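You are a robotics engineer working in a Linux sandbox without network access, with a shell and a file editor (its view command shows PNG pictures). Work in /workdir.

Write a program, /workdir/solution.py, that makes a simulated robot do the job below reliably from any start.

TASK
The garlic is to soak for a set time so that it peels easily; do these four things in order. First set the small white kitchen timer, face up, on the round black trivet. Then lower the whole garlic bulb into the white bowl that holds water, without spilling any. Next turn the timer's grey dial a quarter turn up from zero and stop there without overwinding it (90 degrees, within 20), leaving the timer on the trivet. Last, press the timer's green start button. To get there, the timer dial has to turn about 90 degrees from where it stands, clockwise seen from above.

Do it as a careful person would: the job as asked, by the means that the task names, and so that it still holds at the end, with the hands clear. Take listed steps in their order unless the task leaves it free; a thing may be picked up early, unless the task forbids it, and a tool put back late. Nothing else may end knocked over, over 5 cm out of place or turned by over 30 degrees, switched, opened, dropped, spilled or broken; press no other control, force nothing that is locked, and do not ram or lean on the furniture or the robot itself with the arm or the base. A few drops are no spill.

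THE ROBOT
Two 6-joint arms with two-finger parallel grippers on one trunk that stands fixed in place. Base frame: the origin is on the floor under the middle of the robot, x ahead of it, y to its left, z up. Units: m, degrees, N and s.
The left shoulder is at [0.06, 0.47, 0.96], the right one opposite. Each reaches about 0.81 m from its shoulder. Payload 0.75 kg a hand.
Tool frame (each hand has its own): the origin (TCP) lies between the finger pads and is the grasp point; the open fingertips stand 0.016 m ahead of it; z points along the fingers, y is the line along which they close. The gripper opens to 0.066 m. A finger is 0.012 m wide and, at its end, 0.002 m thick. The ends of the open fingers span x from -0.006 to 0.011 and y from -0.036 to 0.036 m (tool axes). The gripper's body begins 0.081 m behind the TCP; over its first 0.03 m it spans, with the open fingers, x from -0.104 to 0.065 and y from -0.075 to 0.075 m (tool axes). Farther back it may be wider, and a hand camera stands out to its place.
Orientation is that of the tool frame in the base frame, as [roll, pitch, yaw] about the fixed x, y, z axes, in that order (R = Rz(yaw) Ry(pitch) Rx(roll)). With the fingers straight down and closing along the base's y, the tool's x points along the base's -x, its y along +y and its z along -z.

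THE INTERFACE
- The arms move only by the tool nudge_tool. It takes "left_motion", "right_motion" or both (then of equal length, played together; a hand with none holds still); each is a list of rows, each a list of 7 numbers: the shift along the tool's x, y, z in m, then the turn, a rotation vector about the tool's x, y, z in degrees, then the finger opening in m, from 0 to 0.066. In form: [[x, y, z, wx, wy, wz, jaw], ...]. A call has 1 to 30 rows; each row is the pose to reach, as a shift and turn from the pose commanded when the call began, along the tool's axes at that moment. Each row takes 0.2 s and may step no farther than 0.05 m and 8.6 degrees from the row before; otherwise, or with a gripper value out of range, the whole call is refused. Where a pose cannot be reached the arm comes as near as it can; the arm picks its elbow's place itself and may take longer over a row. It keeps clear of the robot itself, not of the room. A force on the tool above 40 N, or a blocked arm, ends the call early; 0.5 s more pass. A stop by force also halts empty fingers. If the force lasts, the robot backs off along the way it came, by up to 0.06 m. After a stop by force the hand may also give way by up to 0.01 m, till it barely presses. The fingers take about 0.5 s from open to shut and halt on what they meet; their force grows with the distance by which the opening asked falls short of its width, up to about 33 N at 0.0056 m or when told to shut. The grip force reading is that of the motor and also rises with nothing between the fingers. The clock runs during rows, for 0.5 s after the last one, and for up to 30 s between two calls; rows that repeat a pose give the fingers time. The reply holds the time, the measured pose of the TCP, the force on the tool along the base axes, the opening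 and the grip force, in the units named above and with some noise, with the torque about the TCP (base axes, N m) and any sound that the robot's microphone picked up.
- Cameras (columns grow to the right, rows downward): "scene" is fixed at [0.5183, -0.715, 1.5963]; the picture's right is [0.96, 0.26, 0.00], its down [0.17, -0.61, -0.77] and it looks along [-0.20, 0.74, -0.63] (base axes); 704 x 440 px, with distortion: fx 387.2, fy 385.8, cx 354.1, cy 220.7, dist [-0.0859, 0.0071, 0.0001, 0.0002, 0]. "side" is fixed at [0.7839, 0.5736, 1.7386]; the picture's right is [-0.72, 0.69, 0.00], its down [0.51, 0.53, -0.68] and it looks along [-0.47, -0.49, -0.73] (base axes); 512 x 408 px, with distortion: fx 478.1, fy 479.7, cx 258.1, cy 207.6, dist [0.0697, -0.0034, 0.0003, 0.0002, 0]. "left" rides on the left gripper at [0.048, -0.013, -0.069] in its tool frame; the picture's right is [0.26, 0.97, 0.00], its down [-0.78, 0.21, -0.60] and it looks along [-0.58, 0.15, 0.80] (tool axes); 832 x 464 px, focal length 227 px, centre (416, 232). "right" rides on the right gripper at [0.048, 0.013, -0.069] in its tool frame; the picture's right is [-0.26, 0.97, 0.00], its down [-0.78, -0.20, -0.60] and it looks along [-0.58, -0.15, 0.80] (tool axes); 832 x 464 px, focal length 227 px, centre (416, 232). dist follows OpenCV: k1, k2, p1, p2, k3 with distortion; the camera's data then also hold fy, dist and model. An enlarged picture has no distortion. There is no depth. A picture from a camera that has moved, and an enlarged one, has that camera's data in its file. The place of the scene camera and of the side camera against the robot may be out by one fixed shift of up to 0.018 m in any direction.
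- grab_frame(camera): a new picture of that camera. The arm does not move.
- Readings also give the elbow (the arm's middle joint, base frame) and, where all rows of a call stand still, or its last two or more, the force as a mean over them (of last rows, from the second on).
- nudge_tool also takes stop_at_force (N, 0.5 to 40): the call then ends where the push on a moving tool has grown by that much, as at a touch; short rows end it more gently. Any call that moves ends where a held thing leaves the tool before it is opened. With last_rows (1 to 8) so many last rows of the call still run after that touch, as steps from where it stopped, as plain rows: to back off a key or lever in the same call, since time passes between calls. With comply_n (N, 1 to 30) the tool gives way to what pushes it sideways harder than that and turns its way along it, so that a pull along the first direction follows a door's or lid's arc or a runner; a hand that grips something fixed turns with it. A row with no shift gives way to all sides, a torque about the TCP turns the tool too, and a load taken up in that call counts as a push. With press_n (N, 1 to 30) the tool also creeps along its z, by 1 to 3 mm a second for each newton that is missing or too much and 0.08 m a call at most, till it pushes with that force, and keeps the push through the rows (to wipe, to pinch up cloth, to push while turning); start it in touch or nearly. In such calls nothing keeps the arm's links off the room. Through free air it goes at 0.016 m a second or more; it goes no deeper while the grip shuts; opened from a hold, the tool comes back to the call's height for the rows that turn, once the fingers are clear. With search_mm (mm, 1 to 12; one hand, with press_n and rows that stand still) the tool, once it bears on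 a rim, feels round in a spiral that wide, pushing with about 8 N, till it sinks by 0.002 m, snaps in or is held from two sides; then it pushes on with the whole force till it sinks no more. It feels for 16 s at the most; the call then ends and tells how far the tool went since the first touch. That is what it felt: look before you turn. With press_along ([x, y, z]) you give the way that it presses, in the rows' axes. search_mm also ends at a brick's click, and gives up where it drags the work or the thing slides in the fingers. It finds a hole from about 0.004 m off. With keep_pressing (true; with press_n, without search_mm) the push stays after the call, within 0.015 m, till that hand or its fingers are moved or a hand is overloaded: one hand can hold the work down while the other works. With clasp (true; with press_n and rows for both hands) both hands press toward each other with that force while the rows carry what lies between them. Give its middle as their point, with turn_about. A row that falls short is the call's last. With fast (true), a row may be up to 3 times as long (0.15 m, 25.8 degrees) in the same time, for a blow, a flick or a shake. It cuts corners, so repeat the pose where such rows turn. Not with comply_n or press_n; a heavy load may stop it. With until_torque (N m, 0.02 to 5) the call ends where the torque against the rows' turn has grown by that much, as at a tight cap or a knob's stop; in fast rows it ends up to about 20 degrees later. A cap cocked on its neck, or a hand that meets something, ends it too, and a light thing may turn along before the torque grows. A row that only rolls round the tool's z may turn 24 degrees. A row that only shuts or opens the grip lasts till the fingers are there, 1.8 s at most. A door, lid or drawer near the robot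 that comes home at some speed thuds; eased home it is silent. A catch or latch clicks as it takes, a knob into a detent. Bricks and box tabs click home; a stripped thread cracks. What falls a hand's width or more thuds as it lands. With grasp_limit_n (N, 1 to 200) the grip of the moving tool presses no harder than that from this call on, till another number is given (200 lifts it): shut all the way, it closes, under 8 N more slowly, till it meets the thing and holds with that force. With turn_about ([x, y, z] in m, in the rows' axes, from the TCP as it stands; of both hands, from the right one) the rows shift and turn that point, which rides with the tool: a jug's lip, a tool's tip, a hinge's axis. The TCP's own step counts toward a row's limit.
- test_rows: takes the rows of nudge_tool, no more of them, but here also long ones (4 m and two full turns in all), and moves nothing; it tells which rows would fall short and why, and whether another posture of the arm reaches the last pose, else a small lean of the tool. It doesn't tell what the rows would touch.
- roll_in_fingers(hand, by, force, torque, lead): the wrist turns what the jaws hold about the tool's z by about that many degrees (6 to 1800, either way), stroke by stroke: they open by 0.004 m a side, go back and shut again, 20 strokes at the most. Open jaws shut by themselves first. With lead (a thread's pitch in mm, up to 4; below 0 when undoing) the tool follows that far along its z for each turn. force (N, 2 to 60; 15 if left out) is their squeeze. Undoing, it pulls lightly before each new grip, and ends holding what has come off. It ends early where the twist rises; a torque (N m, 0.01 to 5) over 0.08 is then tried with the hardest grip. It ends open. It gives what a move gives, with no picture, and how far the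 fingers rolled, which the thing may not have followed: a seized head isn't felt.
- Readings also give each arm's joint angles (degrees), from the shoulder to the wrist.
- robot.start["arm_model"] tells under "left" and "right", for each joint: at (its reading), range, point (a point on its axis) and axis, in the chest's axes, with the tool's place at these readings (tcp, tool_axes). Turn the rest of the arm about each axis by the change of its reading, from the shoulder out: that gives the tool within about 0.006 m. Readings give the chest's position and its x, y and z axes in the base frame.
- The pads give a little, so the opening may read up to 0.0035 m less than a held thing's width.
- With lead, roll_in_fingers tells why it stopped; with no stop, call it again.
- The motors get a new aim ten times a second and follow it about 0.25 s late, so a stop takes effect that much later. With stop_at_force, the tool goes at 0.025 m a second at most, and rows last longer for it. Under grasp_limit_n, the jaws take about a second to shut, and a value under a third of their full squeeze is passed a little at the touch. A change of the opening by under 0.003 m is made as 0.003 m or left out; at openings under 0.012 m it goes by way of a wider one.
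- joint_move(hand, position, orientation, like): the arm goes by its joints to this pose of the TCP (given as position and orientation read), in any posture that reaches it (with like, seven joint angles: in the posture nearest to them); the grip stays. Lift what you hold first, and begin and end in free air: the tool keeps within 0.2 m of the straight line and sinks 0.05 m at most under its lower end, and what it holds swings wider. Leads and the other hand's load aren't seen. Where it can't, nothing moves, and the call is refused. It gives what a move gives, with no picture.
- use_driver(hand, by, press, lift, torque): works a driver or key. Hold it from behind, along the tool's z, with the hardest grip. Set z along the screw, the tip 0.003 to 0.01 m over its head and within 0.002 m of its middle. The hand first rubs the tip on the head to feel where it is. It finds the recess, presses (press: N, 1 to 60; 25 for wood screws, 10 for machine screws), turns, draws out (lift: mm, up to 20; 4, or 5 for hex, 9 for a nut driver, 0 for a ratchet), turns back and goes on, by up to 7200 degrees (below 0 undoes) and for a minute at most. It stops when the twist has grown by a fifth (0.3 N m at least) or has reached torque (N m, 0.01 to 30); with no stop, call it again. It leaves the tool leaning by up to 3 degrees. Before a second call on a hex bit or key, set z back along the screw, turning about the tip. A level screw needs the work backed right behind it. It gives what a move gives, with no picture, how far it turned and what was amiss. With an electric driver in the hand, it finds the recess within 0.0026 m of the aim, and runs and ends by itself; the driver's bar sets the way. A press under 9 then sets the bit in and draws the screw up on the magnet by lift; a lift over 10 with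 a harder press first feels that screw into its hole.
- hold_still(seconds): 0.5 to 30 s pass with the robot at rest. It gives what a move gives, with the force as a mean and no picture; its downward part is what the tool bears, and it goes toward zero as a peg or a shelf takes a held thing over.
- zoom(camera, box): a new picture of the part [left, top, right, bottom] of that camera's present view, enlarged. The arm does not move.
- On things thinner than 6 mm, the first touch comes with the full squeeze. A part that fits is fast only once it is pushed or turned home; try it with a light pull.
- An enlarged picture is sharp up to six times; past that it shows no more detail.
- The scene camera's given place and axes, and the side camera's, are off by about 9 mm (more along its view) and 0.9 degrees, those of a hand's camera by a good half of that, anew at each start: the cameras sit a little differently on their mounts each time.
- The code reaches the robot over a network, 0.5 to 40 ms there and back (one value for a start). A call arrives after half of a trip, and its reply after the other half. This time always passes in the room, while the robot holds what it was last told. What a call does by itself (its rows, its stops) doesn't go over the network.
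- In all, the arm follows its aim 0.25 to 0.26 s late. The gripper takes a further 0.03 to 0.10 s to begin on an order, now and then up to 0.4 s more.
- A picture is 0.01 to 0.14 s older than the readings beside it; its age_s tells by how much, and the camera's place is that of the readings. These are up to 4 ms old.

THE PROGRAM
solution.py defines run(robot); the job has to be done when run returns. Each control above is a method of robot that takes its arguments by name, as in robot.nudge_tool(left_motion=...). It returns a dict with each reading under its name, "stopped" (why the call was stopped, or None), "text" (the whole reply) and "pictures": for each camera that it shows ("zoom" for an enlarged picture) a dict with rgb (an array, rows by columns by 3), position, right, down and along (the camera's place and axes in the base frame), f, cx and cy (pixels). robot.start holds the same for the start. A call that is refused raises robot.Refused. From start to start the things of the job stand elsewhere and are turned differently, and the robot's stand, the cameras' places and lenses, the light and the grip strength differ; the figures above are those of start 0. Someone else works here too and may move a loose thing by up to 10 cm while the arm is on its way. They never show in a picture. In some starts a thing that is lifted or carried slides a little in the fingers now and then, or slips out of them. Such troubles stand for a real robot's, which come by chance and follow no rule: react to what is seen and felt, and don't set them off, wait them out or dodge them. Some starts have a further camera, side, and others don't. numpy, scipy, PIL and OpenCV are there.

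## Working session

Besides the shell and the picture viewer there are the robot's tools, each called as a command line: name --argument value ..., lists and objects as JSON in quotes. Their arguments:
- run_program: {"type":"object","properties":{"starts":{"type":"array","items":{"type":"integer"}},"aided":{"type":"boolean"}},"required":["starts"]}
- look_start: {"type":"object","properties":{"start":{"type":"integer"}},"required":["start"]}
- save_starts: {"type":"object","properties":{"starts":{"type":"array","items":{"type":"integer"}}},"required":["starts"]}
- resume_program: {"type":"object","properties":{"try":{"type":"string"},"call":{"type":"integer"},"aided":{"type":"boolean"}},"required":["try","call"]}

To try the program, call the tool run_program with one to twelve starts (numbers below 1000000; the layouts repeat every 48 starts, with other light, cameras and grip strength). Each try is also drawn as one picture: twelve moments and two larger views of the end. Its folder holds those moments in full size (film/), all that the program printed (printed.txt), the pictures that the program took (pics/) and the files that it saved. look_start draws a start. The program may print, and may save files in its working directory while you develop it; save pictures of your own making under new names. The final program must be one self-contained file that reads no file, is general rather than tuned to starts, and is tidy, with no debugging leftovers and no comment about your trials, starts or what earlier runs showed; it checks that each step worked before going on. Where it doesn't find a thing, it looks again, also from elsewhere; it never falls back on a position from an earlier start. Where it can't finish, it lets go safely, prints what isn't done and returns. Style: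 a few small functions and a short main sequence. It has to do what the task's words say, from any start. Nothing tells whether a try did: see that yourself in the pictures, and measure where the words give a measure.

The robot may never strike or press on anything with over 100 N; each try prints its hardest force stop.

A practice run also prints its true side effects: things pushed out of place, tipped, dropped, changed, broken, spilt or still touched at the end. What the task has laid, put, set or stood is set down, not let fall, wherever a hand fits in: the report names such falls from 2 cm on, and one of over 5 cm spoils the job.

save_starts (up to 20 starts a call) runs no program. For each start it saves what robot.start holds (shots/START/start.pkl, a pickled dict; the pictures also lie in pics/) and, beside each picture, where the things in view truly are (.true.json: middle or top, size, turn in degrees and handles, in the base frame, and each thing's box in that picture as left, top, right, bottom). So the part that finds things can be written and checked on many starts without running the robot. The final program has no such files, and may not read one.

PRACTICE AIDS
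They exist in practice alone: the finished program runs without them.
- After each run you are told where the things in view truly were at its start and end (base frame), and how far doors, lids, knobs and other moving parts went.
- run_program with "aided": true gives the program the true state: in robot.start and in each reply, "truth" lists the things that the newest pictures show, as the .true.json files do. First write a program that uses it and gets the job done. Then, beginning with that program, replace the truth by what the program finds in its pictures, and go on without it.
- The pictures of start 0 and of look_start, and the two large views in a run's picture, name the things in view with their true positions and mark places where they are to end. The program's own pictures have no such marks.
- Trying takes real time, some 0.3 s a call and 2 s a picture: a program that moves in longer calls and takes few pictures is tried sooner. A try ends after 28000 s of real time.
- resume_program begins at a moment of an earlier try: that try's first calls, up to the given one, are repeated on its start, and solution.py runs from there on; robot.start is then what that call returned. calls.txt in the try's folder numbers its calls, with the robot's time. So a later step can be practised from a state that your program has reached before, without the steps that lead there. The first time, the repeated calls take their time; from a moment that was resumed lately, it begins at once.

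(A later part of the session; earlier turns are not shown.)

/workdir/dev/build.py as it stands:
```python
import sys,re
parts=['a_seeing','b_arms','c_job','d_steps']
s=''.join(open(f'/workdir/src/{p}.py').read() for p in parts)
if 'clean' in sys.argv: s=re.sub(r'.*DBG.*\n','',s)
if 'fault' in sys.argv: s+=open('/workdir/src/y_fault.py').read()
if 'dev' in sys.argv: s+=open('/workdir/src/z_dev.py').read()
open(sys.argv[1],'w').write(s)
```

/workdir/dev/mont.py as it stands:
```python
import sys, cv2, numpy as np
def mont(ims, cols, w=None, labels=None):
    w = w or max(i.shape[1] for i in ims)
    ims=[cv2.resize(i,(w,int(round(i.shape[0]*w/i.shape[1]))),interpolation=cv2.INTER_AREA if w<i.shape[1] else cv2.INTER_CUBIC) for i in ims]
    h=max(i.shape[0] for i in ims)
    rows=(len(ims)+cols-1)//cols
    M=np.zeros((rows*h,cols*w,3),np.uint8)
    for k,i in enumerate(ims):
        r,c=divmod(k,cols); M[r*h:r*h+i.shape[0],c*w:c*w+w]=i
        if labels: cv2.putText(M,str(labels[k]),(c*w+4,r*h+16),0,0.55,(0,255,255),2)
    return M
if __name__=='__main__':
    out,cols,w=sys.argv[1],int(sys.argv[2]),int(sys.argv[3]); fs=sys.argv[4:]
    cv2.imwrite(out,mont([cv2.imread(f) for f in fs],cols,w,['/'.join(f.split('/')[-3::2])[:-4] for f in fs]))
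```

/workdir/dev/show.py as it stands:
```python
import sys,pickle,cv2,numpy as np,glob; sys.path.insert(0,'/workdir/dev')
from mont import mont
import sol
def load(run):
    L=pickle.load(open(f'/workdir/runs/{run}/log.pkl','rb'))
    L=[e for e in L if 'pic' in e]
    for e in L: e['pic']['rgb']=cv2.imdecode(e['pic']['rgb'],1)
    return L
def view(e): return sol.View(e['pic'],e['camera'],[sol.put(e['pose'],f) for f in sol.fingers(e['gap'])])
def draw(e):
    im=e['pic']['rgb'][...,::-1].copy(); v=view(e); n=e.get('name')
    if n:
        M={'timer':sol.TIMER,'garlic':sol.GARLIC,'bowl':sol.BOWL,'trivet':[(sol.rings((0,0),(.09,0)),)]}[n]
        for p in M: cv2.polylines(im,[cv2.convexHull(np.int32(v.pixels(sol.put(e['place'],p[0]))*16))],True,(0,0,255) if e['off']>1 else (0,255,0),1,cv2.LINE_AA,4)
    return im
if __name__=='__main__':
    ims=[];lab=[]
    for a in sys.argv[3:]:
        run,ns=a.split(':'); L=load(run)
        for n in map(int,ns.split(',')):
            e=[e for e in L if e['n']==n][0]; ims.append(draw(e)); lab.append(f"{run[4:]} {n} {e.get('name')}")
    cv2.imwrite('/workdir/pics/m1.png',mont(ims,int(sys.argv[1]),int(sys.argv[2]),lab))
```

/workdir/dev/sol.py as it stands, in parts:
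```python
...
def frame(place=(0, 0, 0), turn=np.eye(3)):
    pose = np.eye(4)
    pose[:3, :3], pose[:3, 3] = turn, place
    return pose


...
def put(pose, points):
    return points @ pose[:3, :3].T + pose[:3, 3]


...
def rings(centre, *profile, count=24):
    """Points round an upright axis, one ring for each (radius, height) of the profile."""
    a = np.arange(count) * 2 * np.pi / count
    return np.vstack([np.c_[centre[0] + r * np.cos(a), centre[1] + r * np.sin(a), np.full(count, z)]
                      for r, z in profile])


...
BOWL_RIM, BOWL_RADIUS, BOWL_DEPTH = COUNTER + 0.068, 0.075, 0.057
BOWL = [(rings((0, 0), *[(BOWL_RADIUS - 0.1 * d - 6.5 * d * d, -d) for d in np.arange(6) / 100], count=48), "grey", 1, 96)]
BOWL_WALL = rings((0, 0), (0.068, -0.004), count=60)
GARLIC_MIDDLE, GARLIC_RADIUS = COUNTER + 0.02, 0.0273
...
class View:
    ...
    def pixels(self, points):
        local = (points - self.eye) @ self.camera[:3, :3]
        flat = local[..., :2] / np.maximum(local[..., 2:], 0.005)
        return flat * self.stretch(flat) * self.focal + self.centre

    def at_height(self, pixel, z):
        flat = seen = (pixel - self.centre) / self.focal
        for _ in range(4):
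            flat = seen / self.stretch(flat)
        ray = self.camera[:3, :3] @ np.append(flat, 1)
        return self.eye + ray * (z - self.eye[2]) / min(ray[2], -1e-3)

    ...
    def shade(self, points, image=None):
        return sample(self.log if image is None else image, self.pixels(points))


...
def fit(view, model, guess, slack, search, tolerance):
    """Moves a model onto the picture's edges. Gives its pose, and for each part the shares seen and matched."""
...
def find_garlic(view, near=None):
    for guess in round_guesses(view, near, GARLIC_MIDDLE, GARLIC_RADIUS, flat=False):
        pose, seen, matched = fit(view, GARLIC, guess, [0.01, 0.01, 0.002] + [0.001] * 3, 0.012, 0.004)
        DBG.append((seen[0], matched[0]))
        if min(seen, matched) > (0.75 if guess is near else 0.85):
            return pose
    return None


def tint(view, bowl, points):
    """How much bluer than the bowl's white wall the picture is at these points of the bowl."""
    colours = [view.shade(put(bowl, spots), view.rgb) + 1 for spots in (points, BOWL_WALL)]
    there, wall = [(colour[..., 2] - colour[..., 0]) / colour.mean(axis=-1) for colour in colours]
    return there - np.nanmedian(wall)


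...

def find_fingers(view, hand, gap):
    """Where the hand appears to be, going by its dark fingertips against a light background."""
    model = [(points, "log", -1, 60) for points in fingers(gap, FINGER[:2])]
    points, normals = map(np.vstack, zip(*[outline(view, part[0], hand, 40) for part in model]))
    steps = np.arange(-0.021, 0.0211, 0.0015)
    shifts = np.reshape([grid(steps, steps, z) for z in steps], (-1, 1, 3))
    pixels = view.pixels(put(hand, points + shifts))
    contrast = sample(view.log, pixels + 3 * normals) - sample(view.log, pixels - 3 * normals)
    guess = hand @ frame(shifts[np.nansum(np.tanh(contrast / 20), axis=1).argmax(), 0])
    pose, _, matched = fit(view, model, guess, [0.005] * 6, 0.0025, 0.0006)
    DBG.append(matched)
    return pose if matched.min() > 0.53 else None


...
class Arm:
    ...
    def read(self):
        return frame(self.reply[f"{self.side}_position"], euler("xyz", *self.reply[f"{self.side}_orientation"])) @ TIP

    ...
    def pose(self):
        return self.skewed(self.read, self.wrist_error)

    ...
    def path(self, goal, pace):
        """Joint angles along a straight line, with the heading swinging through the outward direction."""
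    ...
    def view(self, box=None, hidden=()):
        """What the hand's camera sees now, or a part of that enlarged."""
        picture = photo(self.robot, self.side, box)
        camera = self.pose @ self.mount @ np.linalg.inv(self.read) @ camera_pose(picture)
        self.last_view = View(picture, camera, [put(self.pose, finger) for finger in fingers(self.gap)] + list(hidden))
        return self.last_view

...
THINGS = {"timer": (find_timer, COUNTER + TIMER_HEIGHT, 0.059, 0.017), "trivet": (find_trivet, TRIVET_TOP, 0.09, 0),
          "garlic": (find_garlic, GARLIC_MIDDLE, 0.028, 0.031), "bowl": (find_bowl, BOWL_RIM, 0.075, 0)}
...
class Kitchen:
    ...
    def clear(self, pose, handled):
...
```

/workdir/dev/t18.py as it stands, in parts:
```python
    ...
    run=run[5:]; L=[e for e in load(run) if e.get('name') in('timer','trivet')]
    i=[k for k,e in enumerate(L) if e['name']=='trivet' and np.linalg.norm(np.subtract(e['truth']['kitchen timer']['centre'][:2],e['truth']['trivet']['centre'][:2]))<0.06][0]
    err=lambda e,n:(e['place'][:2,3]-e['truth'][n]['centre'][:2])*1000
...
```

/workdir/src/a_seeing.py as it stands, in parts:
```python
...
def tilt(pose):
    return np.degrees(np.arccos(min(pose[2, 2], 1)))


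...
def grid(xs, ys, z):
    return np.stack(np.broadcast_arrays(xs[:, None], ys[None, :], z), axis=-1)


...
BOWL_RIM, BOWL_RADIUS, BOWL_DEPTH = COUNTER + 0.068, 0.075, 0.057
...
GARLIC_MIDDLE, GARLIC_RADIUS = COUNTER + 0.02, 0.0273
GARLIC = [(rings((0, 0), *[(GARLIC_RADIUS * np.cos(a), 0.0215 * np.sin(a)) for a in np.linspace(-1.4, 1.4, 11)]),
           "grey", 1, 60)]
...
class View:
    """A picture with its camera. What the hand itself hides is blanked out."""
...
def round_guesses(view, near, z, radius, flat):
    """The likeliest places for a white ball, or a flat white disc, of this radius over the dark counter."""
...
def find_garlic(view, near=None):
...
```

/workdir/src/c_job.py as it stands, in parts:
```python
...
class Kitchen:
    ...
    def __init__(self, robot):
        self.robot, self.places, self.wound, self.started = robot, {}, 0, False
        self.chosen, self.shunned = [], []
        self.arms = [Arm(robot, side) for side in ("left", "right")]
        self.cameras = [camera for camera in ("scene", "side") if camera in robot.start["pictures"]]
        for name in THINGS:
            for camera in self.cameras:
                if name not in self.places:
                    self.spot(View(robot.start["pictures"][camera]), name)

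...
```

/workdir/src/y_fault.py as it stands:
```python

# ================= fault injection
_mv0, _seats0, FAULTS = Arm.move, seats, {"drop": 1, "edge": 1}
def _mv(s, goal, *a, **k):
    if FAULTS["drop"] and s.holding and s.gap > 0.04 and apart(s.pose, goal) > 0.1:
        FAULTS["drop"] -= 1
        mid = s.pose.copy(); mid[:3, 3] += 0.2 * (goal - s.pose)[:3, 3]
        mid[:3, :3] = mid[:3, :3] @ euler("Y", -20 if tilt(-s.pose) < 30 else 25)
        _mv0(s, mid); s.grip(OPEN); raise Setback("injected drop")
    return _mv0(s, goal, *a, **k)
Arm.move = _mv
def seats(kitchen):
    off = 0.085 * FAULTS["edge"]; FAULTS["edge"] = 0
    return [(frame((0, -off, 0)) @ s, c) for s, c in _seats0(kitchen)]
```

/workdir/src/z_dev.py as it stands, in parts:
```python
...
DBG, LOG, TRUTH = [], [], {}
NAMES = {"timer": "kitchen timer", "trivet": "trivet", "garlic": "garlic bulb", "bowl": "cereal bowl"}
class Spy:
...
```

View /workdir/pics/m1.png

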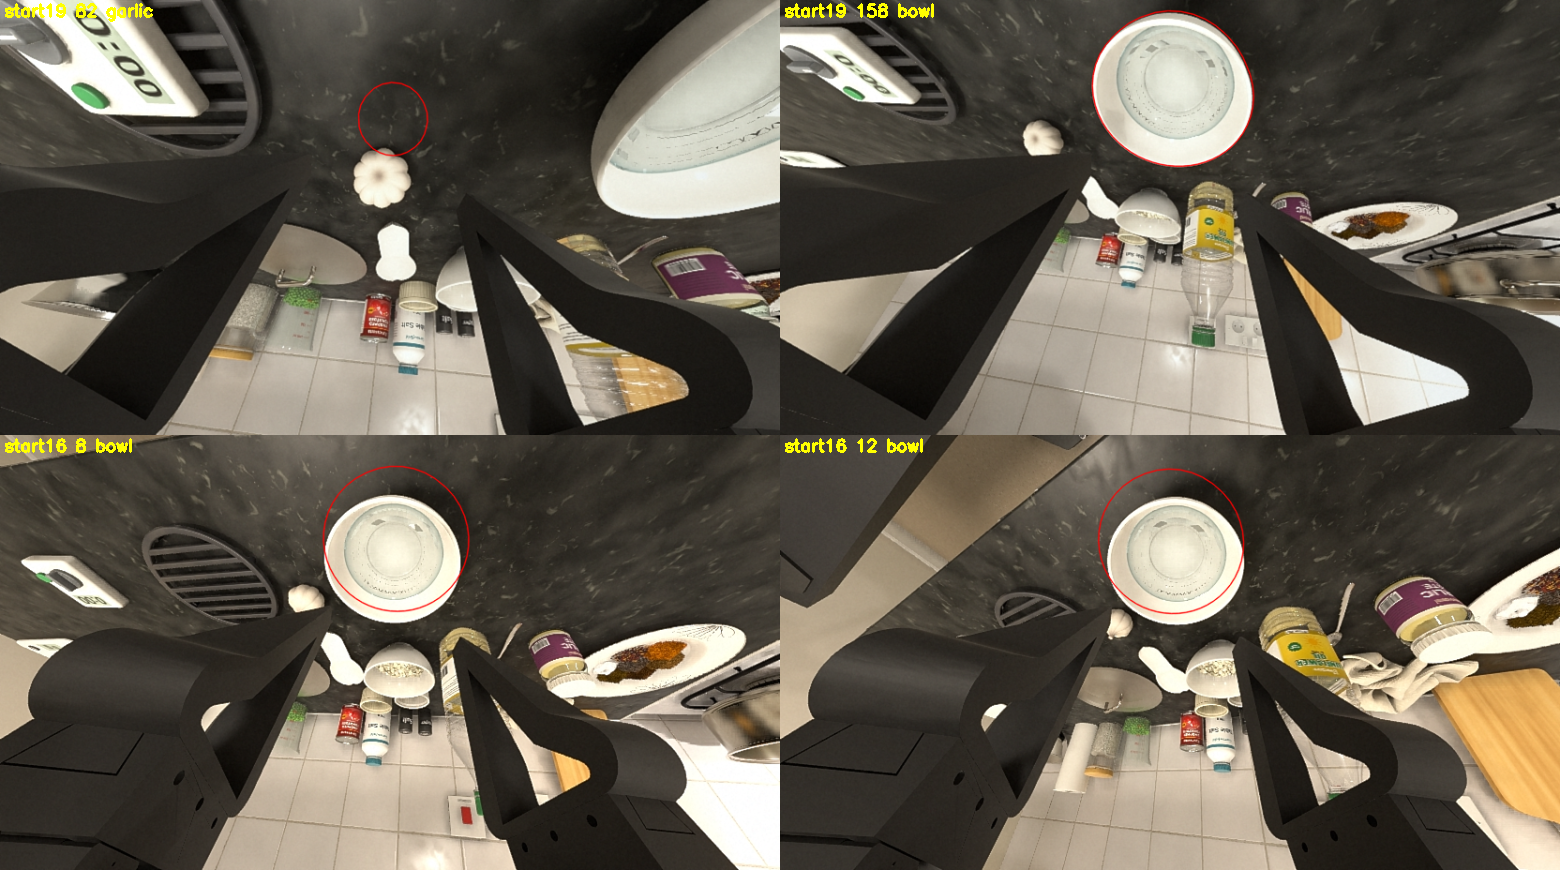

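```bash
cd /workdir; python3 dev/build.py dev/sol.py; cat > dev/t20.py <<'E'
import sys,time; sys.path.insert(0,'dev')
from show import *; from sol import *
np.set_printoptions(precision=0,suppress=True,linewidth=200)
sol.DBG=[]
R=np.arange(0.030,0.062,0.003)
print(R*1000)
for run in sorted(glob.glob('runs/01[567]*')):
    run=run[5:]; L=[e for e in load(run) if e.get('name')=='bowl']
    for e in L[:1]+[e for e in L[1:] if e['off']>1]:
        v=view(e); pose,seen,m=fit(v,BOWL,frame((*e['truth']['cereal bowl']['centre'][:2],BOWL_RIM)),[0.01,0.01,0.004]+[0.03]*3,0.015,0.003)
        T=[np.nanpercentile(tint(v,pose,rings((0,0),(r,-0.028),count=60)),70) for r in R]
        con=np.nanmedian(v.shade(put(pose,BOWL_WALL))-v.shade(put(pose,rings((0,0),(0.095,0),count=60))))
        print(run[4:],e['n'],'MISS' if e['off']>1 else '',np.array(T)*1000,f'con {con:.0f} z {pose[2,3]-BOWL_RIM:.3f} wall',np.nanmedian(v.shade(put(pose,BOWL_WALL),v.rgb),axis=0))
E
python3 dev/t20.py; sed -n 1,40p dev/data.py
```

```text
[30. 33. 36. 39. 42. 45. 48. 51. 54. 57. 60.]
start10 50  [58. 55. 58. 53. 50. 50. 51. 51. 75. 91. 89.] con 57 z -0.003 wall [225. 221. 207.]
start15 36  [47. 45. 43. 41. 40. 39. 43. 44. 66. 69. 61.] con 56 z 0.002 wall [216. 211. 202.]
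start17 38  [58. 60. 56. 56. 53. 50. 49. 51. 79. 99. 87.] con 53 z 0.000 wall [223. 217. 204.]
start3 35  [ 78.  76.  75.  72.  70.  69.  68.  72. 100. 113.  98.] con 58 z -0.000 wall [210. 202. 190.]
start33 51  [41. 39. 39. 35. 32. 32. 35. 43. 62. 63. 51.] con 57 z -0.005 wall [230. 213. 191.]
start4 37  [ 72.  70.  70.  69.  66.  63.  64.  70.  99. 102.  86.] con 55 z 0.001 wall [230. 220. 204.]
start5 35  [64. 63. 64. 60. 62. 60. 64. 72. 89. 90. 66.] con 57 z 0.010 wall [199. 191. 172.]
start6 36  [49. 48. 46. 44. 44. 41. 48. 59. 80. 70. 60.] con 57 z -0.001 wall [210. 206. 192.]
start11 8  [ 65.  65.  62.  60.  58.  59.  65.  68.  96.  92. 100.] con 56 z -0.007 wall [201. 199. 185.]
start12 8  [61. 59. 58. 57. 52. 55. 51. 62. 84. 91. 83.] con 56 z -0.003 wall [216. 211. 194.]
start13 8  [61. 58. 57. 56. 53. 53. 51. 56. 86. 88. 68.] con 55 z -0.002 wall [231. 221. 206.]
start2 8  [ 75.  73.  72.  70.  68.  68.  69.  78. 105.  97.  93.] con 54 z -0.000 wall [222. 205. 184.]
start7 8  [55. 54. 53. 51. 51. 51. 51. 56. 86. 92. 68.] con 60 z 0.004 wall [214. 203. 186.]
start8 8  [ 67.  67.  66.  62.  62.  60.  62.  67.  99. 105. 102.] con 56 z -0.001 wall [231. 218. 198.]
start14 8  [66. 65. 65. 65. 63. 58. 61. 65. 92. 94. 69.] con 56 z 0.002 wall [226. 213. 194.]
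start16 8 MISS [17. 14. 12. 11.  9.  8. 14. 16. 42. 51. 59.] con 56 z 0.003 wall [250. 235. 207.]
start16 12 MISS [ 8.  6.  5.  4.  1. -1.  4. 12. 31. 39. 39.] con 58 z 0.003 wall [243. 230. 205.]
start18 8  [ 78.  75.  73.  73.  71.  70.  71.  79. 105. 102.  93.] con 54 z -0.002 wall [208. 198. 182.]
start19 8  [67. 66. 62. 60. 59. 58. 56. 60. 88. 96. 88.] con 54 z -0.000 wall [209. 203. 186.]
start19 158 MISS [25. 23. 22. 18. 16. 15. 21. 27. 50. 45. 42.] con 56 z -0.001 wall [233. 229. 212.]
start19 162 MISS [17. 14. 14. 11.  8. 10. 11. 18. 38. 43. 45.] con 57 z -0.003 wall [227. 222. 204.]
import pickle, json, glob, numpy as np
def load(s):
    d=pickle.load(open(f'/workdir/shots/{s}/start.pkl','rb')); T={}
    for f in glob.glob(f'/workdir/shots/{s}/pics/*.true.json'):
        for t in json.load(open(f))['things']: T[t['name']]=t
    return d,T
```

```bash
cd /workdir; cat > dev/t21.py <<'E'
import sys,time; sys.path.insert(0,'dev')
from show import *; from sol import *
import data
np.set_printoptions(precision=0,suppress=True,linewidth=200)
sol.DBG=[]
rows={True:[],False:[]}
for run in sorted(glob.glob('runs/01[2567]*')):
    run=run[5:]; L=[e for e in load(run) if e.get('name')=='bowl' and e['gap']>0.06]
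    for e in L:
        c=e['truth']['cereal bowl']['centre']; inb=np.linalg.norm(np.subtract(e['truth']['garlic bulb']['centre'][:2],c[:2]))<0.05
        v=view(e); pose,seen,m=fit(v,BOWL,frame((*c[:2],BOWL_RIM)),[0.01,0.01,0.004]+[0.03]*3,0.015,0.003)
        spots = grid(*[np.arange(-0.044, 0.045, 0.004)] * 2, -0.022)
        t=tint(v,pose,spots); P=uniform_filter(np.nan_to_num(t),5); r=np.linalg.norm(spots[...,:2],axis=2); low=P[r<0.033].min()
        w=[np.nanpercentile(tint(v,pose,rings((0,0),(rr,-0.028),count=60)),q) for rr,q in((.044,70),(.048,50),(.055,50))]
        rows[bool(inb)].append([low,low-w[0],low-w[1],low-w[2],low-P[r<.04].max()])
for k,R in rows.items(): R=np.array(R)*1000; print(k,len(R),R.min(0),R.mean(0),R.max(0))
W={'cereal bowl':[], 'onion bowl':[]}
for s in range(36):
    d,T=data.load(s)
    for cam in ('scene','side','left','right'):
        if cam not in d['pictures']: continue
        v=View(d['pictures'][cam])
        for g in round_guesses(v,None,BOWL_RIM,BOWL_RADIUS,True):
            pose,seen,m=fit(v,BOWL,g,[0.01,0.01,0.004]+[0.03]*3,0.015,0.003)
            if seen>0.6 and m>0.85 and abs(pose[2,3]-BOWL_RIM)<.018:
                con=np.nanmedian(v.shade(put(pose,BOWL_WALL))-v.shade(put(pose,rings((0,0),(0.095,0),count=60))))
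                true=np.linalg.norm(pose[:2,3]-T['cereal bowl']['centre'][:2])<.06
                if con>15: W['cereal bowl' if true else 'onion bowl'].append([np.nanpercentile(tint(v,pose,rings((0,0),(rr,-0.028),count=60)),70) for rr in(.044,.05,.053,.055)])
for k,R in W.items():
    R=np.array(R)*1000; print(k,len(R),*([R.min(0),R.mean(0),R.max(0)] if len(R) else []))
E
python3 dev/t21.py 2>&1 | grep -v -i warn
```

```text
True 19 [ -98. -152. -152. -154. -159.] [ -74. -127. -126. -128. -132.] [ -51.  -92.  -91.  -93. -101.]
False 73 [ -6. -17.  -7. -41. -35.] [ 50.  -5.  -0. -26. -17.] [ 68.   0.   6.  -6. -11.]
cereal bowl 64 [8. 7. 5. 1.] [49. 49. 51. 50.] [177. 175. 173. 166.]
onion bowl 28 [-80. -51. -49. -50.] [-38. -22. -14. -11.] [-11.   6.  12.  20.]
```

```bash
cd /workdir; cat > dev/t22.py <<'E'
import sys,time; sys.path.insert(0,'dev')
from show import *; from sol import *
import data
np.set_printoptions(precision=2,suppress=True,linewidth=200)
sol.DBG=[]
E=[]
for run in sorted(glob.glob('runs/01[67]*')):
    E+=[(run[5:],e,view(e)) for e in load(run[5:]) if e.get('name')=='garlic']
F=[]
for s in range(36):
    d,T=data.load(s)
    F+=[(View(d['pictures'][c]),T['garlic bulb']['centre']) for c in ('scene','side') if c in d['pictures']]
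G=[round_guesses(v,None,GARLIC_MIDDLE,GARLIC_RADIUS,False) for v,_ in F]
for zs,ts in ((.002,.001),(.002,.2),(.002,.5),(.003,.5),(.003,1)):
    sl=[0.01,0.01,zs,ts,ts,.001]; D=[];M=[];tip=[]
    for run,e,v in E:
        if e['off']<1:
            p,seen,m=fit(v,GARLIC,e['place'],sl,.012,.004); D.append((p-e['place'])[:3,3]*1000); M.append(m[0])
        else:
            g=min(round_guesses(v,e['place'],GARLIC_MIDDLE,GARLIC_RADIUS,False),key=lambda g:np.linalg.norm(g[:2,3]-e['truth']['garlic bulb']['centre'][:2]))
            p,seen,m=fit(v,GARLIC,g,sl,.012,.004); tip.append((m,p[:3,3]*1000,round(tilt(p))))
    tr=[];fa=[]
    for (v,c),gs in zip(F,G):
        for g in gs:
            p,seen,m=fit(v,GARLIC,g,sl,.012,.004); (tr if np.linalg.norm(p[:2,3]-c[:2])<.05 else fa).append(min(seen[0],m[0]))
    print(zs,ts,'d',np.mean(D,0),np.std(D,0),np.abs(D).max(0),'m',np.min(M).round(2),tip,'\n   far true',np.sort(tr)[:5],len(tr),'false',np.sort(fa)[-6:])
E
python3 dev/t22.py 2>&1 | grep -v -i warn
```

```text
0.002 0.001 d [ 0.03 -0.02 -0.06] [0.08 0.07 0.18] [0.35 0.34 0.7 ] m 0.87 [(array([0.65]), array([503.06, 147.88, 946.89]), 0)] 
   far true [0.43 0.47 0.62 0.65 0.72] 70 false [0.65 0.68 0.68 0.7  0.76 0.88]
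0.002 0.2 d [ 0.06 -0.03 -0.12] [0.27 0.15 0.34] [1.1  0.53 1.  ] m 0.87 [(array([0.97]), array([504.79, 147.27, 945.63]), 28)] 
   far true [0.52 0.65 0.67 0.87 0.87] 71 false [0.82 0.83 1.   1.   1.   1.  ]
0.002 0.5 d [ 0.05 -0.04 -0.12] [0.37 0.22 0.45] [1.3  0.68 1.26] m 0.89 [(array([0.97]), array([506.02, 146.78, 944.02]), 40)] 
   far true [0.5  0.67 0.82 0.83 0.83] 70 false [0.78 0.88 1.   1.   1.   1.  ]
0.003 0.5 d [ 0.04 -0.04 -0.1 ] [0.38 0.23 0.47] [1.37 0.65 1.22] m 0.89 [(array([1.]), array([504.69, 147.28, 945.68]), 41)] 
   far true [0.43 0.67 0.8  0.83 0.83] 71 false [0.78 0.78 0.8  1.   1.   1.  ]
0.003 1 d [ 0.06 -0.05 -0.12] [0.42 0.27 0.53] [1.35 0.85 1.3 ] m 0.89 [(array([1.]), array([504.49, 147.32, 946.03]), 37)] 
   far true [0.47 0.73 0.8  0.85 0.87] 71 false [0.8  0.82 1.   1.   1.   1.  ]
```

```bash
cd /workdir; python3 - <<'E'
def sub(f,a,b,c=1):
    s=open(f).read(); assert a in s,(f,a); open(f,'w').write(s.replace(a,b) if c==0 else s.replace(a,b,c))
A,B,C,D=[f'src/{p}.py' for p in ('a_seeing','b_arms','c_job','d_steps')]
sub(A,'''    for guess in round_guesses(view, near, GARLIC_MIDDLE, GARLIC_RADIUS, flat=False):
        pose, seen, matched = fit(view, GARLIC, guess, [0.01, 0.01, 0.002] + [0.001] * 3, 0.012, 0.004)
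''','''    """The middle of a bulb that stands upright, or else of one that has tipped over."""
    for tip, guess in product((0.001, 0.5), round_guesses(view, near, GARLIC_MIDDLE, GARLIC_RADIUS, flat=False)):
        pose, seen, matched = fit(view, GARLIC, guess, [0.01, 0.01, 0.002, tip, tip, 0.001], 0.012, 0.004)
''')
sub(A,'''        if min(seen, matched) > (0.75 if guess is near else 0.85):
            return pose
''','''        if seen > 0.7 and matched > 0.85:
            return frame(pose[:3, 3])
''')
s=open(A).read(); i=s.index('def tint('); j=s.index('def find_fingers(')
s=s[:i]+'''def tint(view, pose, points):
    """How much more blue than red the picture is at these points of a thing."""
    colour = view.shade(put(pose, points), view.rgb) + 1
    return (colour[..., 2] - colour[..., 0]) / colour.mean(axis=-1)


def find_bowl(view, near=None):
    """The bowl with water: a white rim on the dark counter, and no warmer colour inside it than on its wall."""
    for guess in round_guesses(view, near, BOWL_RIM, BOWL_RADIUS, flat=True):
        pose, seen, matched = fit(view, BOWL, guess, [0.01, 0.01, 0.004] + [0.03] * 3, 0.015, 0.003)
        DBG.append((seen[0], matched[0]))
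        if seen > (0.6 if near is None else 0.2) and matched > 0.85 and abs(pose[2, 3] - BOWL_RIM) < 0.018:
            contrast = np.nanmedian(view.shade(put(pose, BOWL_WALL)) - view.shade(put(pose, AROUND_BOWL)))
            blueness = np.nanpercentile(tint(view, pose, WATER), 70) - np.nanmedian(tint(view, pose, BOWL_WALL))
            if contrast > 15 and blueness > (0.004 if near is None else -0.02):
                return pose
    return None


def holds_garlic(view, bowl):
    """Whether there is a patch of the garlic's warm colour in the water."""
    spots = grid(*[np.arange(-0.044, 0.045, 0.004)] * 2, -0.022)
    patches = uniform_filter(np.nan_to_num(tint(view, bowl, spots) - np.nanmedian(tint(view, bowl, WATER))), 5)
    DBG.append(patches[np.linalg.norm(spots[..., :2], axis=2) < 0.033].min())
    return patches[np.linalg.norm(spots[..., :2], axis=2) < 0.033].min() < -0.045


'''+s[j:]
s=s.replace('BOWL_WALL = rings((0, 0), (0.068, -0.004), count=60)','WATER, BOWL_WALL, AROUND_BOWL = (rings((0, 0), ring, count=60) for ring in ((0.044, -0.028), (0.068, -0.004), (0.095, 0)))')
open(A,'w').write(s)
E
python3 dev/build.py dev/sol.py; cat > dev/t23.py <<'E'
import sys,time; sys.path.insert(0,'dev')
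from show import *; from sol import *
import data
np.set_printoptions(precision=0,suppress=True,linewidth=200)
sol.DBG=[]
N={'timer':'kitchen timer','trivet':'trivet','garlic':'garlic bulb','bowl':'cereal bowl'}
for s in range(36):
    d,T=data.load(s); out=[]
    for c in ('scene','side'):
        if c not in d['pictures']: continue
        v=View(d['pictures'][c])
        for n in ('garlic','bowl'):
            p=THINGS[n][0](v)
            if p is None: out.append(f'{c}:{n}:none')
            else:
                e=np.linalg.norm(v.at_height(v.pixels(p[:3,3]),THINGS[n][1])[:2]-T[N[n]]['centre'][:2])
                if e>.05: out.append(f'{c}:{n}:WRONG{p[:3,3]*1000}')
    if out: print(s,out)
H={True:[],False:[]}; miss=[]
for run in sorted(glob.glob('runs/01[567]*')):
    for e in load(run[5:]):
        n=e.get('name')
        if n in('garlic','bowl') and (e['gap']>.06 or n=='garlic'):
            v=view(e); p=THINGS[n][0](v,e['places'][n]); c=e['truth'][N[n]]['centre']
            if p is None or np.linalg.norm(p[:2,3]-c[:2])>.025: miss.append((run[5:],e['n'],n))
            elif n=='bowl':
                sol.DBG.clear(); holds_garlic(v,p); H[bool(np.linalg.norm(np.subtract(e['truth']['garlic bulb']['centre'][:2],c[:2]))<0.05)].append(sol.DBG[0])
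print(miss,{k:(len(x),min(x),max(x)) for k,x in H.items()})
E
python3 dev/t23.py 2>&1 | grep -v -i warn
```

```text
0 ['scene:bowl:WRONG[526. 404. 997.]']
2 ['side:bowl:none']
4 ['scene:bowl:none']
7 ['side:bowl:none']
9 ['side:bowl:none']
10 ['scene:bowl:none']
12 ['scene:bowl:none']
21 ['scene:garlic:none']
25 ['scene:bowl:none']
26 ['scene:bowl:none', 'side:garlic:none']
30 ['side:bowl:none']
31 ['scene:garlic:none']
33 ['side:garlic:none']
34 ['scene:bowl:none']
[('015_start4', 45, 'garlic')] {True: (17, np.float32(-0.14935148), np.float32(-0.10524324)), False: (45, np.float32(-0.011359724), np.float32(0.0026406995))}
```

```bash
cd /workdir; cat > dev/t24.py <<'E'
import sys,time; sys.path.insert(0,'dev')
from show import *; from sol import *
import data
np.set_printoptions(precision=2,suppress=True,linewidth=200)
sol.DBG=[]
e=[e for e in load('015_start4') if e['n']==45][0]; find_garlic(view(e),e['places']['garlic']); print(np.array(sol.DBG).tolist()); ims=[draw(e)]
for s in (0,4,10,12,25,26,34):
    d,T=data.load(s); v=View(d['pictures']['scene']); sol.DBG.clear(); p=find_bowl(v); c=T['cereal bowl']['centre']
    print(s,c,None if p is None else p[:3,3],np.array(sol.DBG).round(2).tolist(),list(d['pictures']))
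    u=v.pixels(np.array(c)).astype(int); ims.append(cv2.resize(d['pictures']['scene']['rgb'][max(u[1]-45,0):u[1]+45,u[0]-80:u[0]+80,::-1],None,fx=3,fy=3,interpolation=cv2.INTER_CUBIC))
cv2.imwrite('pics/m1.png',mont(ims,4,400,list(map(str,('g',0,4,10,12,25,26,34)))))
E
python3 dev/t24.py 2>&1 | grep -v -i warn
```

```text
[[1.0, 0.7833333333333333], [1.0, 0.7333333333333333]]
0 [0.519, 0.36, 0.954] [0.53 0.4  1.  ] [[1.0, 0.88]] ['scene', 'right', 'left', 'side']
4 [0.507, 0.318, 0.954] None [[1.0, 0.83], [1.0, 0.82], [1.0, 0.18], [1.0, 0.32], [1.0, 0.27]] ['scene', 'right', 'left', 'side']
10 [0.566, 0.332, 0.954] None [[1.0, 0.99], [1.0, 0.65], [1.0, 0.67], [1.0, 0.44], [1.0, 0.29]] ['scene', 'right', 'left', 'side']
12 [0.468, 0.294, 0.954] None [[1.0, 0.84], [1.0, 0.82], [1.0, 0.84], [1.0, 0.43], [1.0, 0.41]] ['scene', 'right', 'left', 'side']
25 [0.513, 0.276, 0.954] None [[1.0, 0.93], [1.0, 0.69], [1.0, 0.26], [1.0, 0.74], [1.0, 0.29]] ['scene', 'right', 'left', 'side']
26 [0.423, 0.323, 0.954] None [[1.0, 0.84], [0.6, 0.17], [1.0, 0.67], [1.0, 0.66], [1.0, 0.15]] ['scene', 'right', 'left', 'side']
34 [0.479, 0.323, 0.954] None [[1.0, 0.97], [1.0, 0.3], [1.0, 0.3], [1.0, 0.24], [1.0, 0.24]] ['scene', 'right', 'left', 'side']
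```

View /workdir/pics/m1.png

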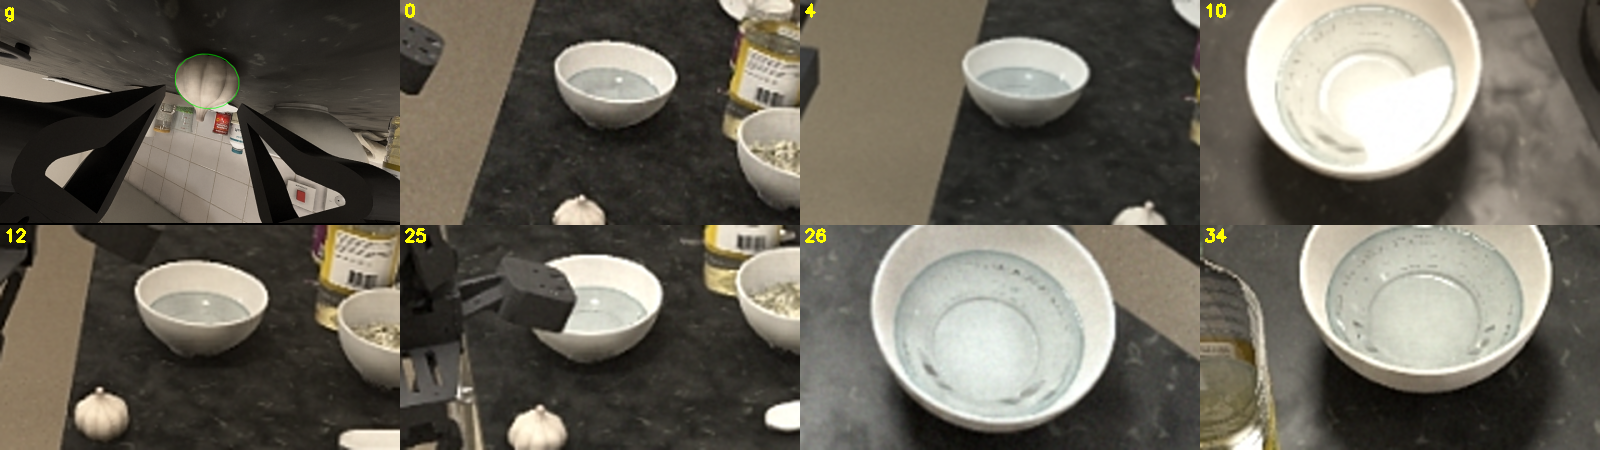

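```bash
cd /workdir; python3 - <<'E'
def sub(f,a,b,c=1):
    s=open(f).read(); assert a in s,(f,a); open(f,'w').write(s.replace(a,b) if c==0 else s.replace(a,b,c))
A,B,C,D=[f'src/{p}.py' for p in ('a_seeing','b_arms','c_job','d_steps')]
sub(A,'if seen > 0.7 and matched > 0.85:','if seen > 0.7 and matched > (0.68 if guess is near else 0.85):')
sub(A,'and matched > 0.85 and abs(pose[2, 3] - BOWL_RIM) < 0.018:','and matched > 0.78 and abs(pose[2, 3] - BOWL_RIM) < 0.04:')
E
python3 dev/build.py dev/sol.py; python3 dev/t23.py 2>&1 | grep -v -i warn;  python3 dev/t24.py 2>&1 | grep -v -i warn
```

```text
0 ['scene:bowl:WRONG[526. 404. 997.]']
4 ['scene:bowl:WRONG[526. 363. 999.]']
21 ['scene:garlic:none']
25 ['scene:bowl:none']
26 ['side:garlic:none']
31 ['scene:garlic:none']
33 ['side:garlic:none']
[] {True: (17, np.float32(-0.14935148), np.float32(-0.10524324)), False: (45, np.float32(-0.011359724), np.float32(0.0026406995))}
[[1.0, 0.7833333333333333]]
0 [0.519, 0.36, 0.954] [0.53 0.4  1.  ] [[1.0, 0.88]] ['scene', 'right', 'left', 'side']
4 [0.507, 0.318, 0.954] [0.53 0.36 1.  ] [[1.0, 0.83], [1.0, 0.82]] ['scene', 'right', 'left', 'side']
10 [0.566, 0.332, 0.954] [0.58 0.31 1.01] [[1.0, 0.99]] ['scene', 'right', 'left', 'side']
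12 [0.468, 0.294, 0.954] [0.47 0.33 1.  ] [[1.0, 0.84]] ['scene', 'right', 'left', 'side']
25 [0.513, 0.276, 0.954] None [[1.0, 0.93], [1.0, 0.69], [1.0, 0.26], [1.0, 0.74], [1.0, 0.29]] ['scene', 'right', 'left', 'side']
26 [0.423, 0.323, 0.954] [0.43 0.31 0.99] [[1.0, 0.84]] ['scene', 'right', 'left', 'side']
34 [0.479, 0.323, 0.954] [0.46 0.32 1.01] [[1.0, 0.97]] ['scene', 'right', 'left', 'side']
```

```bash
cd /workdir; sed -i 's/off = 0.085/off = 0.105/; s/-20 if tilt(-s.pose) < 30 else 25/-35 if tilt(-s.pose) < 30 else 30/' src/y_fault.py; python3 dev/build.py solution.py dev fault
```

```text
(no output)
```

run_program --starts '[19,20,21,22]' --aided true

```text
start 19: the program ran to its end; ended at 203 s after 151 calls; force stops 0; side effects: none; picture: runs/018_start19/film.png
truly, at the start (base frame, m): kitchen timer middle [0.396, -0.197, 0.931], turned -36.0 degrees; trivet middle [0.404, -0.028, 0.929], turned -88.0 degrees; garlic bulb middle [0.454, 0.159, 0.946], turned -103.0 degrees; cereal bowl middle [0.419, 0.356, 0.954], turned -135.0 degrees; timer dial middle [0.374, -0.203, 0.948], turned to 0.0 degrees (shut 0.0, open 300.0); timer start button middle [0.401, -0.226, 0.945], slid to -0.0 (shut 0.0, open 0.002); kitchen scale tare button middle [0.619, -0.595, 0.939], slid to -0.0 (shut 0.0, open 0.002)
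truly, at the end (base frame, m): kitchen timer middle [0.403, -0.03, 0.949], turned -4.0 degrees; trivet middle [0.403, -0.029, 0.929], turned -88.0 degrees; garlic bulb middle [0.425, 0.332, 0.95], turned -156.0 degrees; cereal bowl middle [0.419, 0.356, 0.954], turned -135.0 degrees; timer dial middle [0.388, -0.046, 0.966], turned to 85.1 degrees (shut 0.0, open 300.0); timer start button middle [0.423, -0.051, 0.963], slid to -0.0 (shut 0.0, open 0.002); lid middle [0.655, 0.42, 1.187], turned -120.0 degrees; sunflower oil bottle middle [0.655, 0.42, 1.056], turned -120.0 degrees; jar lid middle [0.655, 0.575, 1.02], turned -130.0 degrees; kitchen scale tare button middle [0.619, -0.595, 0.939], slid to -0.0 (shut 0.0, open 0.002); garlic paste jar middle [0.655, 0.575, 0.971], turned -130.0 degrees
truly, parts that move: timer dial turns from 0 (shut) to 300 (open) degrees: 0 at the start, 0 to 85.1 on the way, 85.1 at the end; timer start button slides from 0 (shut) to 2 (open) mm: -0 at the start, -0 to 2.5 on the way, -0 at the end; kitchen scale tare button slides from 0 (shut) to 2 (open) mm: -0 at the start, -0 to -0 on the way, -0 at the end; left pan cupboard door turns from 0 (shut) to 108 (open) degrees: 0 at the start, 0 to 0 on the way, 0 at the end
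Setback: the timer is not where it was.
Setback: injected drop.

start 20: the program ran to its end; ended at 197 s after 147 calls; force stops 0; side effects: none; picture: runs/018_start20/film.png
truly, at the start (base frame, m): kitchen timer middle [0.434, -0.288, 0.931], turned -115.0 degrees; trivet middle [0.446, -0.074, 0.929], turned -108.0 degrees; garlic bulb middle [0.508, 0.149, 0.946], turned 161.0 degrees; cereal bowl middle [0.443, 0.31, 0.954], turned 174.0 degrees; timer dial middle [0.424, -0.268, 0.948], turned to 0.0 degrees (shut 0.0, open 300.0); timer start button middle [0.407, -0.298, 0.945], slid to -0.0 (shut 0.0, open 0.002); lid middle [0.655, 0.42, 1.187], turned -120.0 degrees; sunflower oil bottle middle [0.655, 0.42, 1.056], turned -120.0 degrees; jar lid middle [0.655, 0.575, 1.02], turned -130.0 degrees; garlic paste jar middle [0.655, 0.575, 0.971], turned -130.0 degrees
truly, at the end (base frame, m): kitchen timer middle [0.449, -0.077, 0.949], turned -13.0 degrees; trivet middle [0.445, -0.075, 0.929], turned -109.0 degrees; garlic bulb middle [0.453, 0.307, 0.963], turned -179.0 degrees; cereal bowl middle [0.443, 0.31, 0.954], turned 174.0 degrees; timer dial middle [0.432, -0.091, 0.966], turned to 87.2 degrees (shut 0.0, open 300.0); timer start button middle [0.465, -0.101, 0.963], slid to -0.0 (shut 0.0, open 0.002); lid middle [0.655, 0.42, 1.187], turned -120.0 degrees; sunflower oil bottle middle [0.655, 0.42, 1.056], turned -120.0 degrees; jar lid middle [0.655, 0.575, 1.02], turned -130.0 degrees; kitchen scale tare button middle [0.619, -0.595, 0.939], slid to -0.0 (shut 0.0, open 0.002); garlic paste jar middle [0.655, 0.575, 0.971], turned -130.0 degrees
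truly, parts that move: timer dial turns from 0 (shut) to 300 (open) degrees: 0 at the start, 0 to 87.2 on the way, 87.2 at the end; timer start button slides from 0 (shut) to 2 (open) mm: -0 at the start, -0 to 2.5 on the way, -0 at the end; kitchen scale tare button slides from 0 (shut) to 2 (open) mm: -0 at the start, -0 to -0 on the way, -0 at the end
Setback: injected drop.

start 21: the program ran to its end; ended at 188 s after 145 calls; force stops 0; side effects: none; picture: runs/018_start21/film.png
truly, at the start (base frame, m): kitchen timer middle [0.495, -0.33, 0.931], turned -58.0 degrees; trivet middle [0.488, -0.073, 0.929], turned -90.0 degrees; garlic bulb middle [0.52, 0.109, 0.946], turned -61.0 degrees; cereal bowl middle [0.45, 0.364, 0.954], turned -27.0 degrees; timer dial middle [0.472, -0.328, 0.948], turned to 0.0 degrees (shut 0.0, open 300.0); timer start button middle [0.489, -0.359, 0.945], slid to -0.0 (shut 0.0, open 0.002); lid middle [0.705, 0.37, 1.187], turned -120.0 degrees; jar lid middle [0.705, 0.525, 1.02], turned -130.0 degrees; sunflower oil bottle middle [0.705, 0.37, 1.056], turned -120.0 degrees
truly, at the end (base frame, m): kitchen timer middle [0.489, -0.074, 0.949], turned -15.0 degrees; trivet middle [0.487, -0.074, 0.929], turned -91.0 degrees; garlic bulb middle [0.457, 0.362, 0.963], turned -25.0 degrees; cereal bowl middle [0.45, 0.364, 0.954], turned -27.0 degrees; timer dial middle [0.471, -0.087, 0.966], turned to 86.1 degrees (shut 0.0, open 300.0); timer start button middle [0.505, -0.098, 0.963], slid to -0.0 (shut 0.0, open 0.002); lid middle [0.705, 0.37, 1.187], turned -120.0 degrees; jar lid middle [0.705, 0.525, 1.02], turned -130.0 degrees
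truly, parts that move: timer dial turns from 0 (shut) to 300 (open) degrees: 0 at the start, 0 to 86.1 on the way, 86.1 at the end; timer start button slides from 0 (shut) to 2 (open) mm: -0 at the start, -0 to 1.8 on the way, -0 at the end; kitchen scale tare button slides from 0 (shut) to 2 (open) mm: -0 at the start, -0 to -0 on the way, -0 at the end; left pan cupboard door turns from 0 (shut) to 108 (open) degrees: 0 at the start, 0 to 0 on the way, 0 at the end; top drawer slides from 0 (shut) to 475 (open) mm: 0 at the start, 0 to 0 on the way, 0 at the end; second drawer slides from 0 (shut) to 475 (open) mm: 0 at the start, 0 to 0 on the way, 0 at the end
Setback: the timer is not where it was.
Setback: injected drop.

start 22: the program ran to its end; ended at 198 s after 148 calls; force stops 0; side effects: none; picture: runs/018_start22/film.png
truly, at the start (base frame, m): kitchen timer middle [0.472, -0.259, 0.931], turned 80.0 degrees; trivet middle [0.448, -0.045, 0.929], turned -148.0 degrees; garlic bulb middle [0.39, 0.148, 0.946], turned 140.0 degrees; cereal bowl middle [0.454, 0.334, 0.954], turned 61.0 degrees; timer dial middle [0.487, -0.276, 0.948], turned to 0.0 degrees (shut 0.0, open 300.0); timer start button middle [0.495, -0.242, 0.945], slid to -0.0 (shut 0.0, open 0.002); lid middle [0.655, 0.37, 1.187], turned -120.0 degrees; jar lid middle [0.655, 0.525, 1.02], turned -130.0 degrees; sunflower oil bottle middle [0.655, 0.37, 1.056], turned -120.0 degrees; garlic paste jar middle [0.655, 0.525, 0.971], turned -130.0 degrees
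truly, at the end (base frame, m): kitchen timer middle [0.448, -0.043, 0.949], turned -2.0 degrees; trivet middle [0.447, -0.047, 0.929], turned -148.0 degrees; garlic bulb middle [0.461, 0.333, 0.963], turned 154.0 degrees; cereal bowl middle [0.454, 0.334, 0.954], turned 61.0 degrees; timer dial middle [0.433, -0.061, 0.966], turned to 89.0 degrees (shut 0.0, open 300.0); timer start button middle [0.468, -0.064, 0.963], slid to -0.0 (shut 0.0, open 0.002); lid middle [0.655, 0.37, 1.187], turned -120.0 degrees; jar lid middle [0.655, 0.525, 1.02], turned -130.0 degrees; sunflower oil bottle middle [0.655, 0.37, 1.056], turned -120.0 degrees; garlic paste jar middle [0.655, 0.525, 0.971], turned -130.0 degrees; kitchen scale tare button middle [0.619, -0.645, 0.939], slid to -0.0 (shut 0.0, open 0.002)
truly, parts that move: timer dial turns from 0 (shut) to 300 (open) degrees: 0 at the start, 0 to 89 on the way, 89 at the end; timer start button slides from 0 (shut) to 2 (open) mm: -0 at the start, -0 to 2.5 on the way, -0 at the end; kitchen scale tare button slides from 0 (shut) to 2 (open) mm: -0 at the start, -0 to -0 on the way, -0 at the end; left pan cupboard door turns from 0 (shut) to 108 (open) degrees: 0 at the start, 0 to 0 on the way, 0 at the end; top drawer slides from 0 (shut) to 475 (open) mm: 0 at the start, 0 to 0 on the way, 0 at the end
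Setback: injected drop.
```

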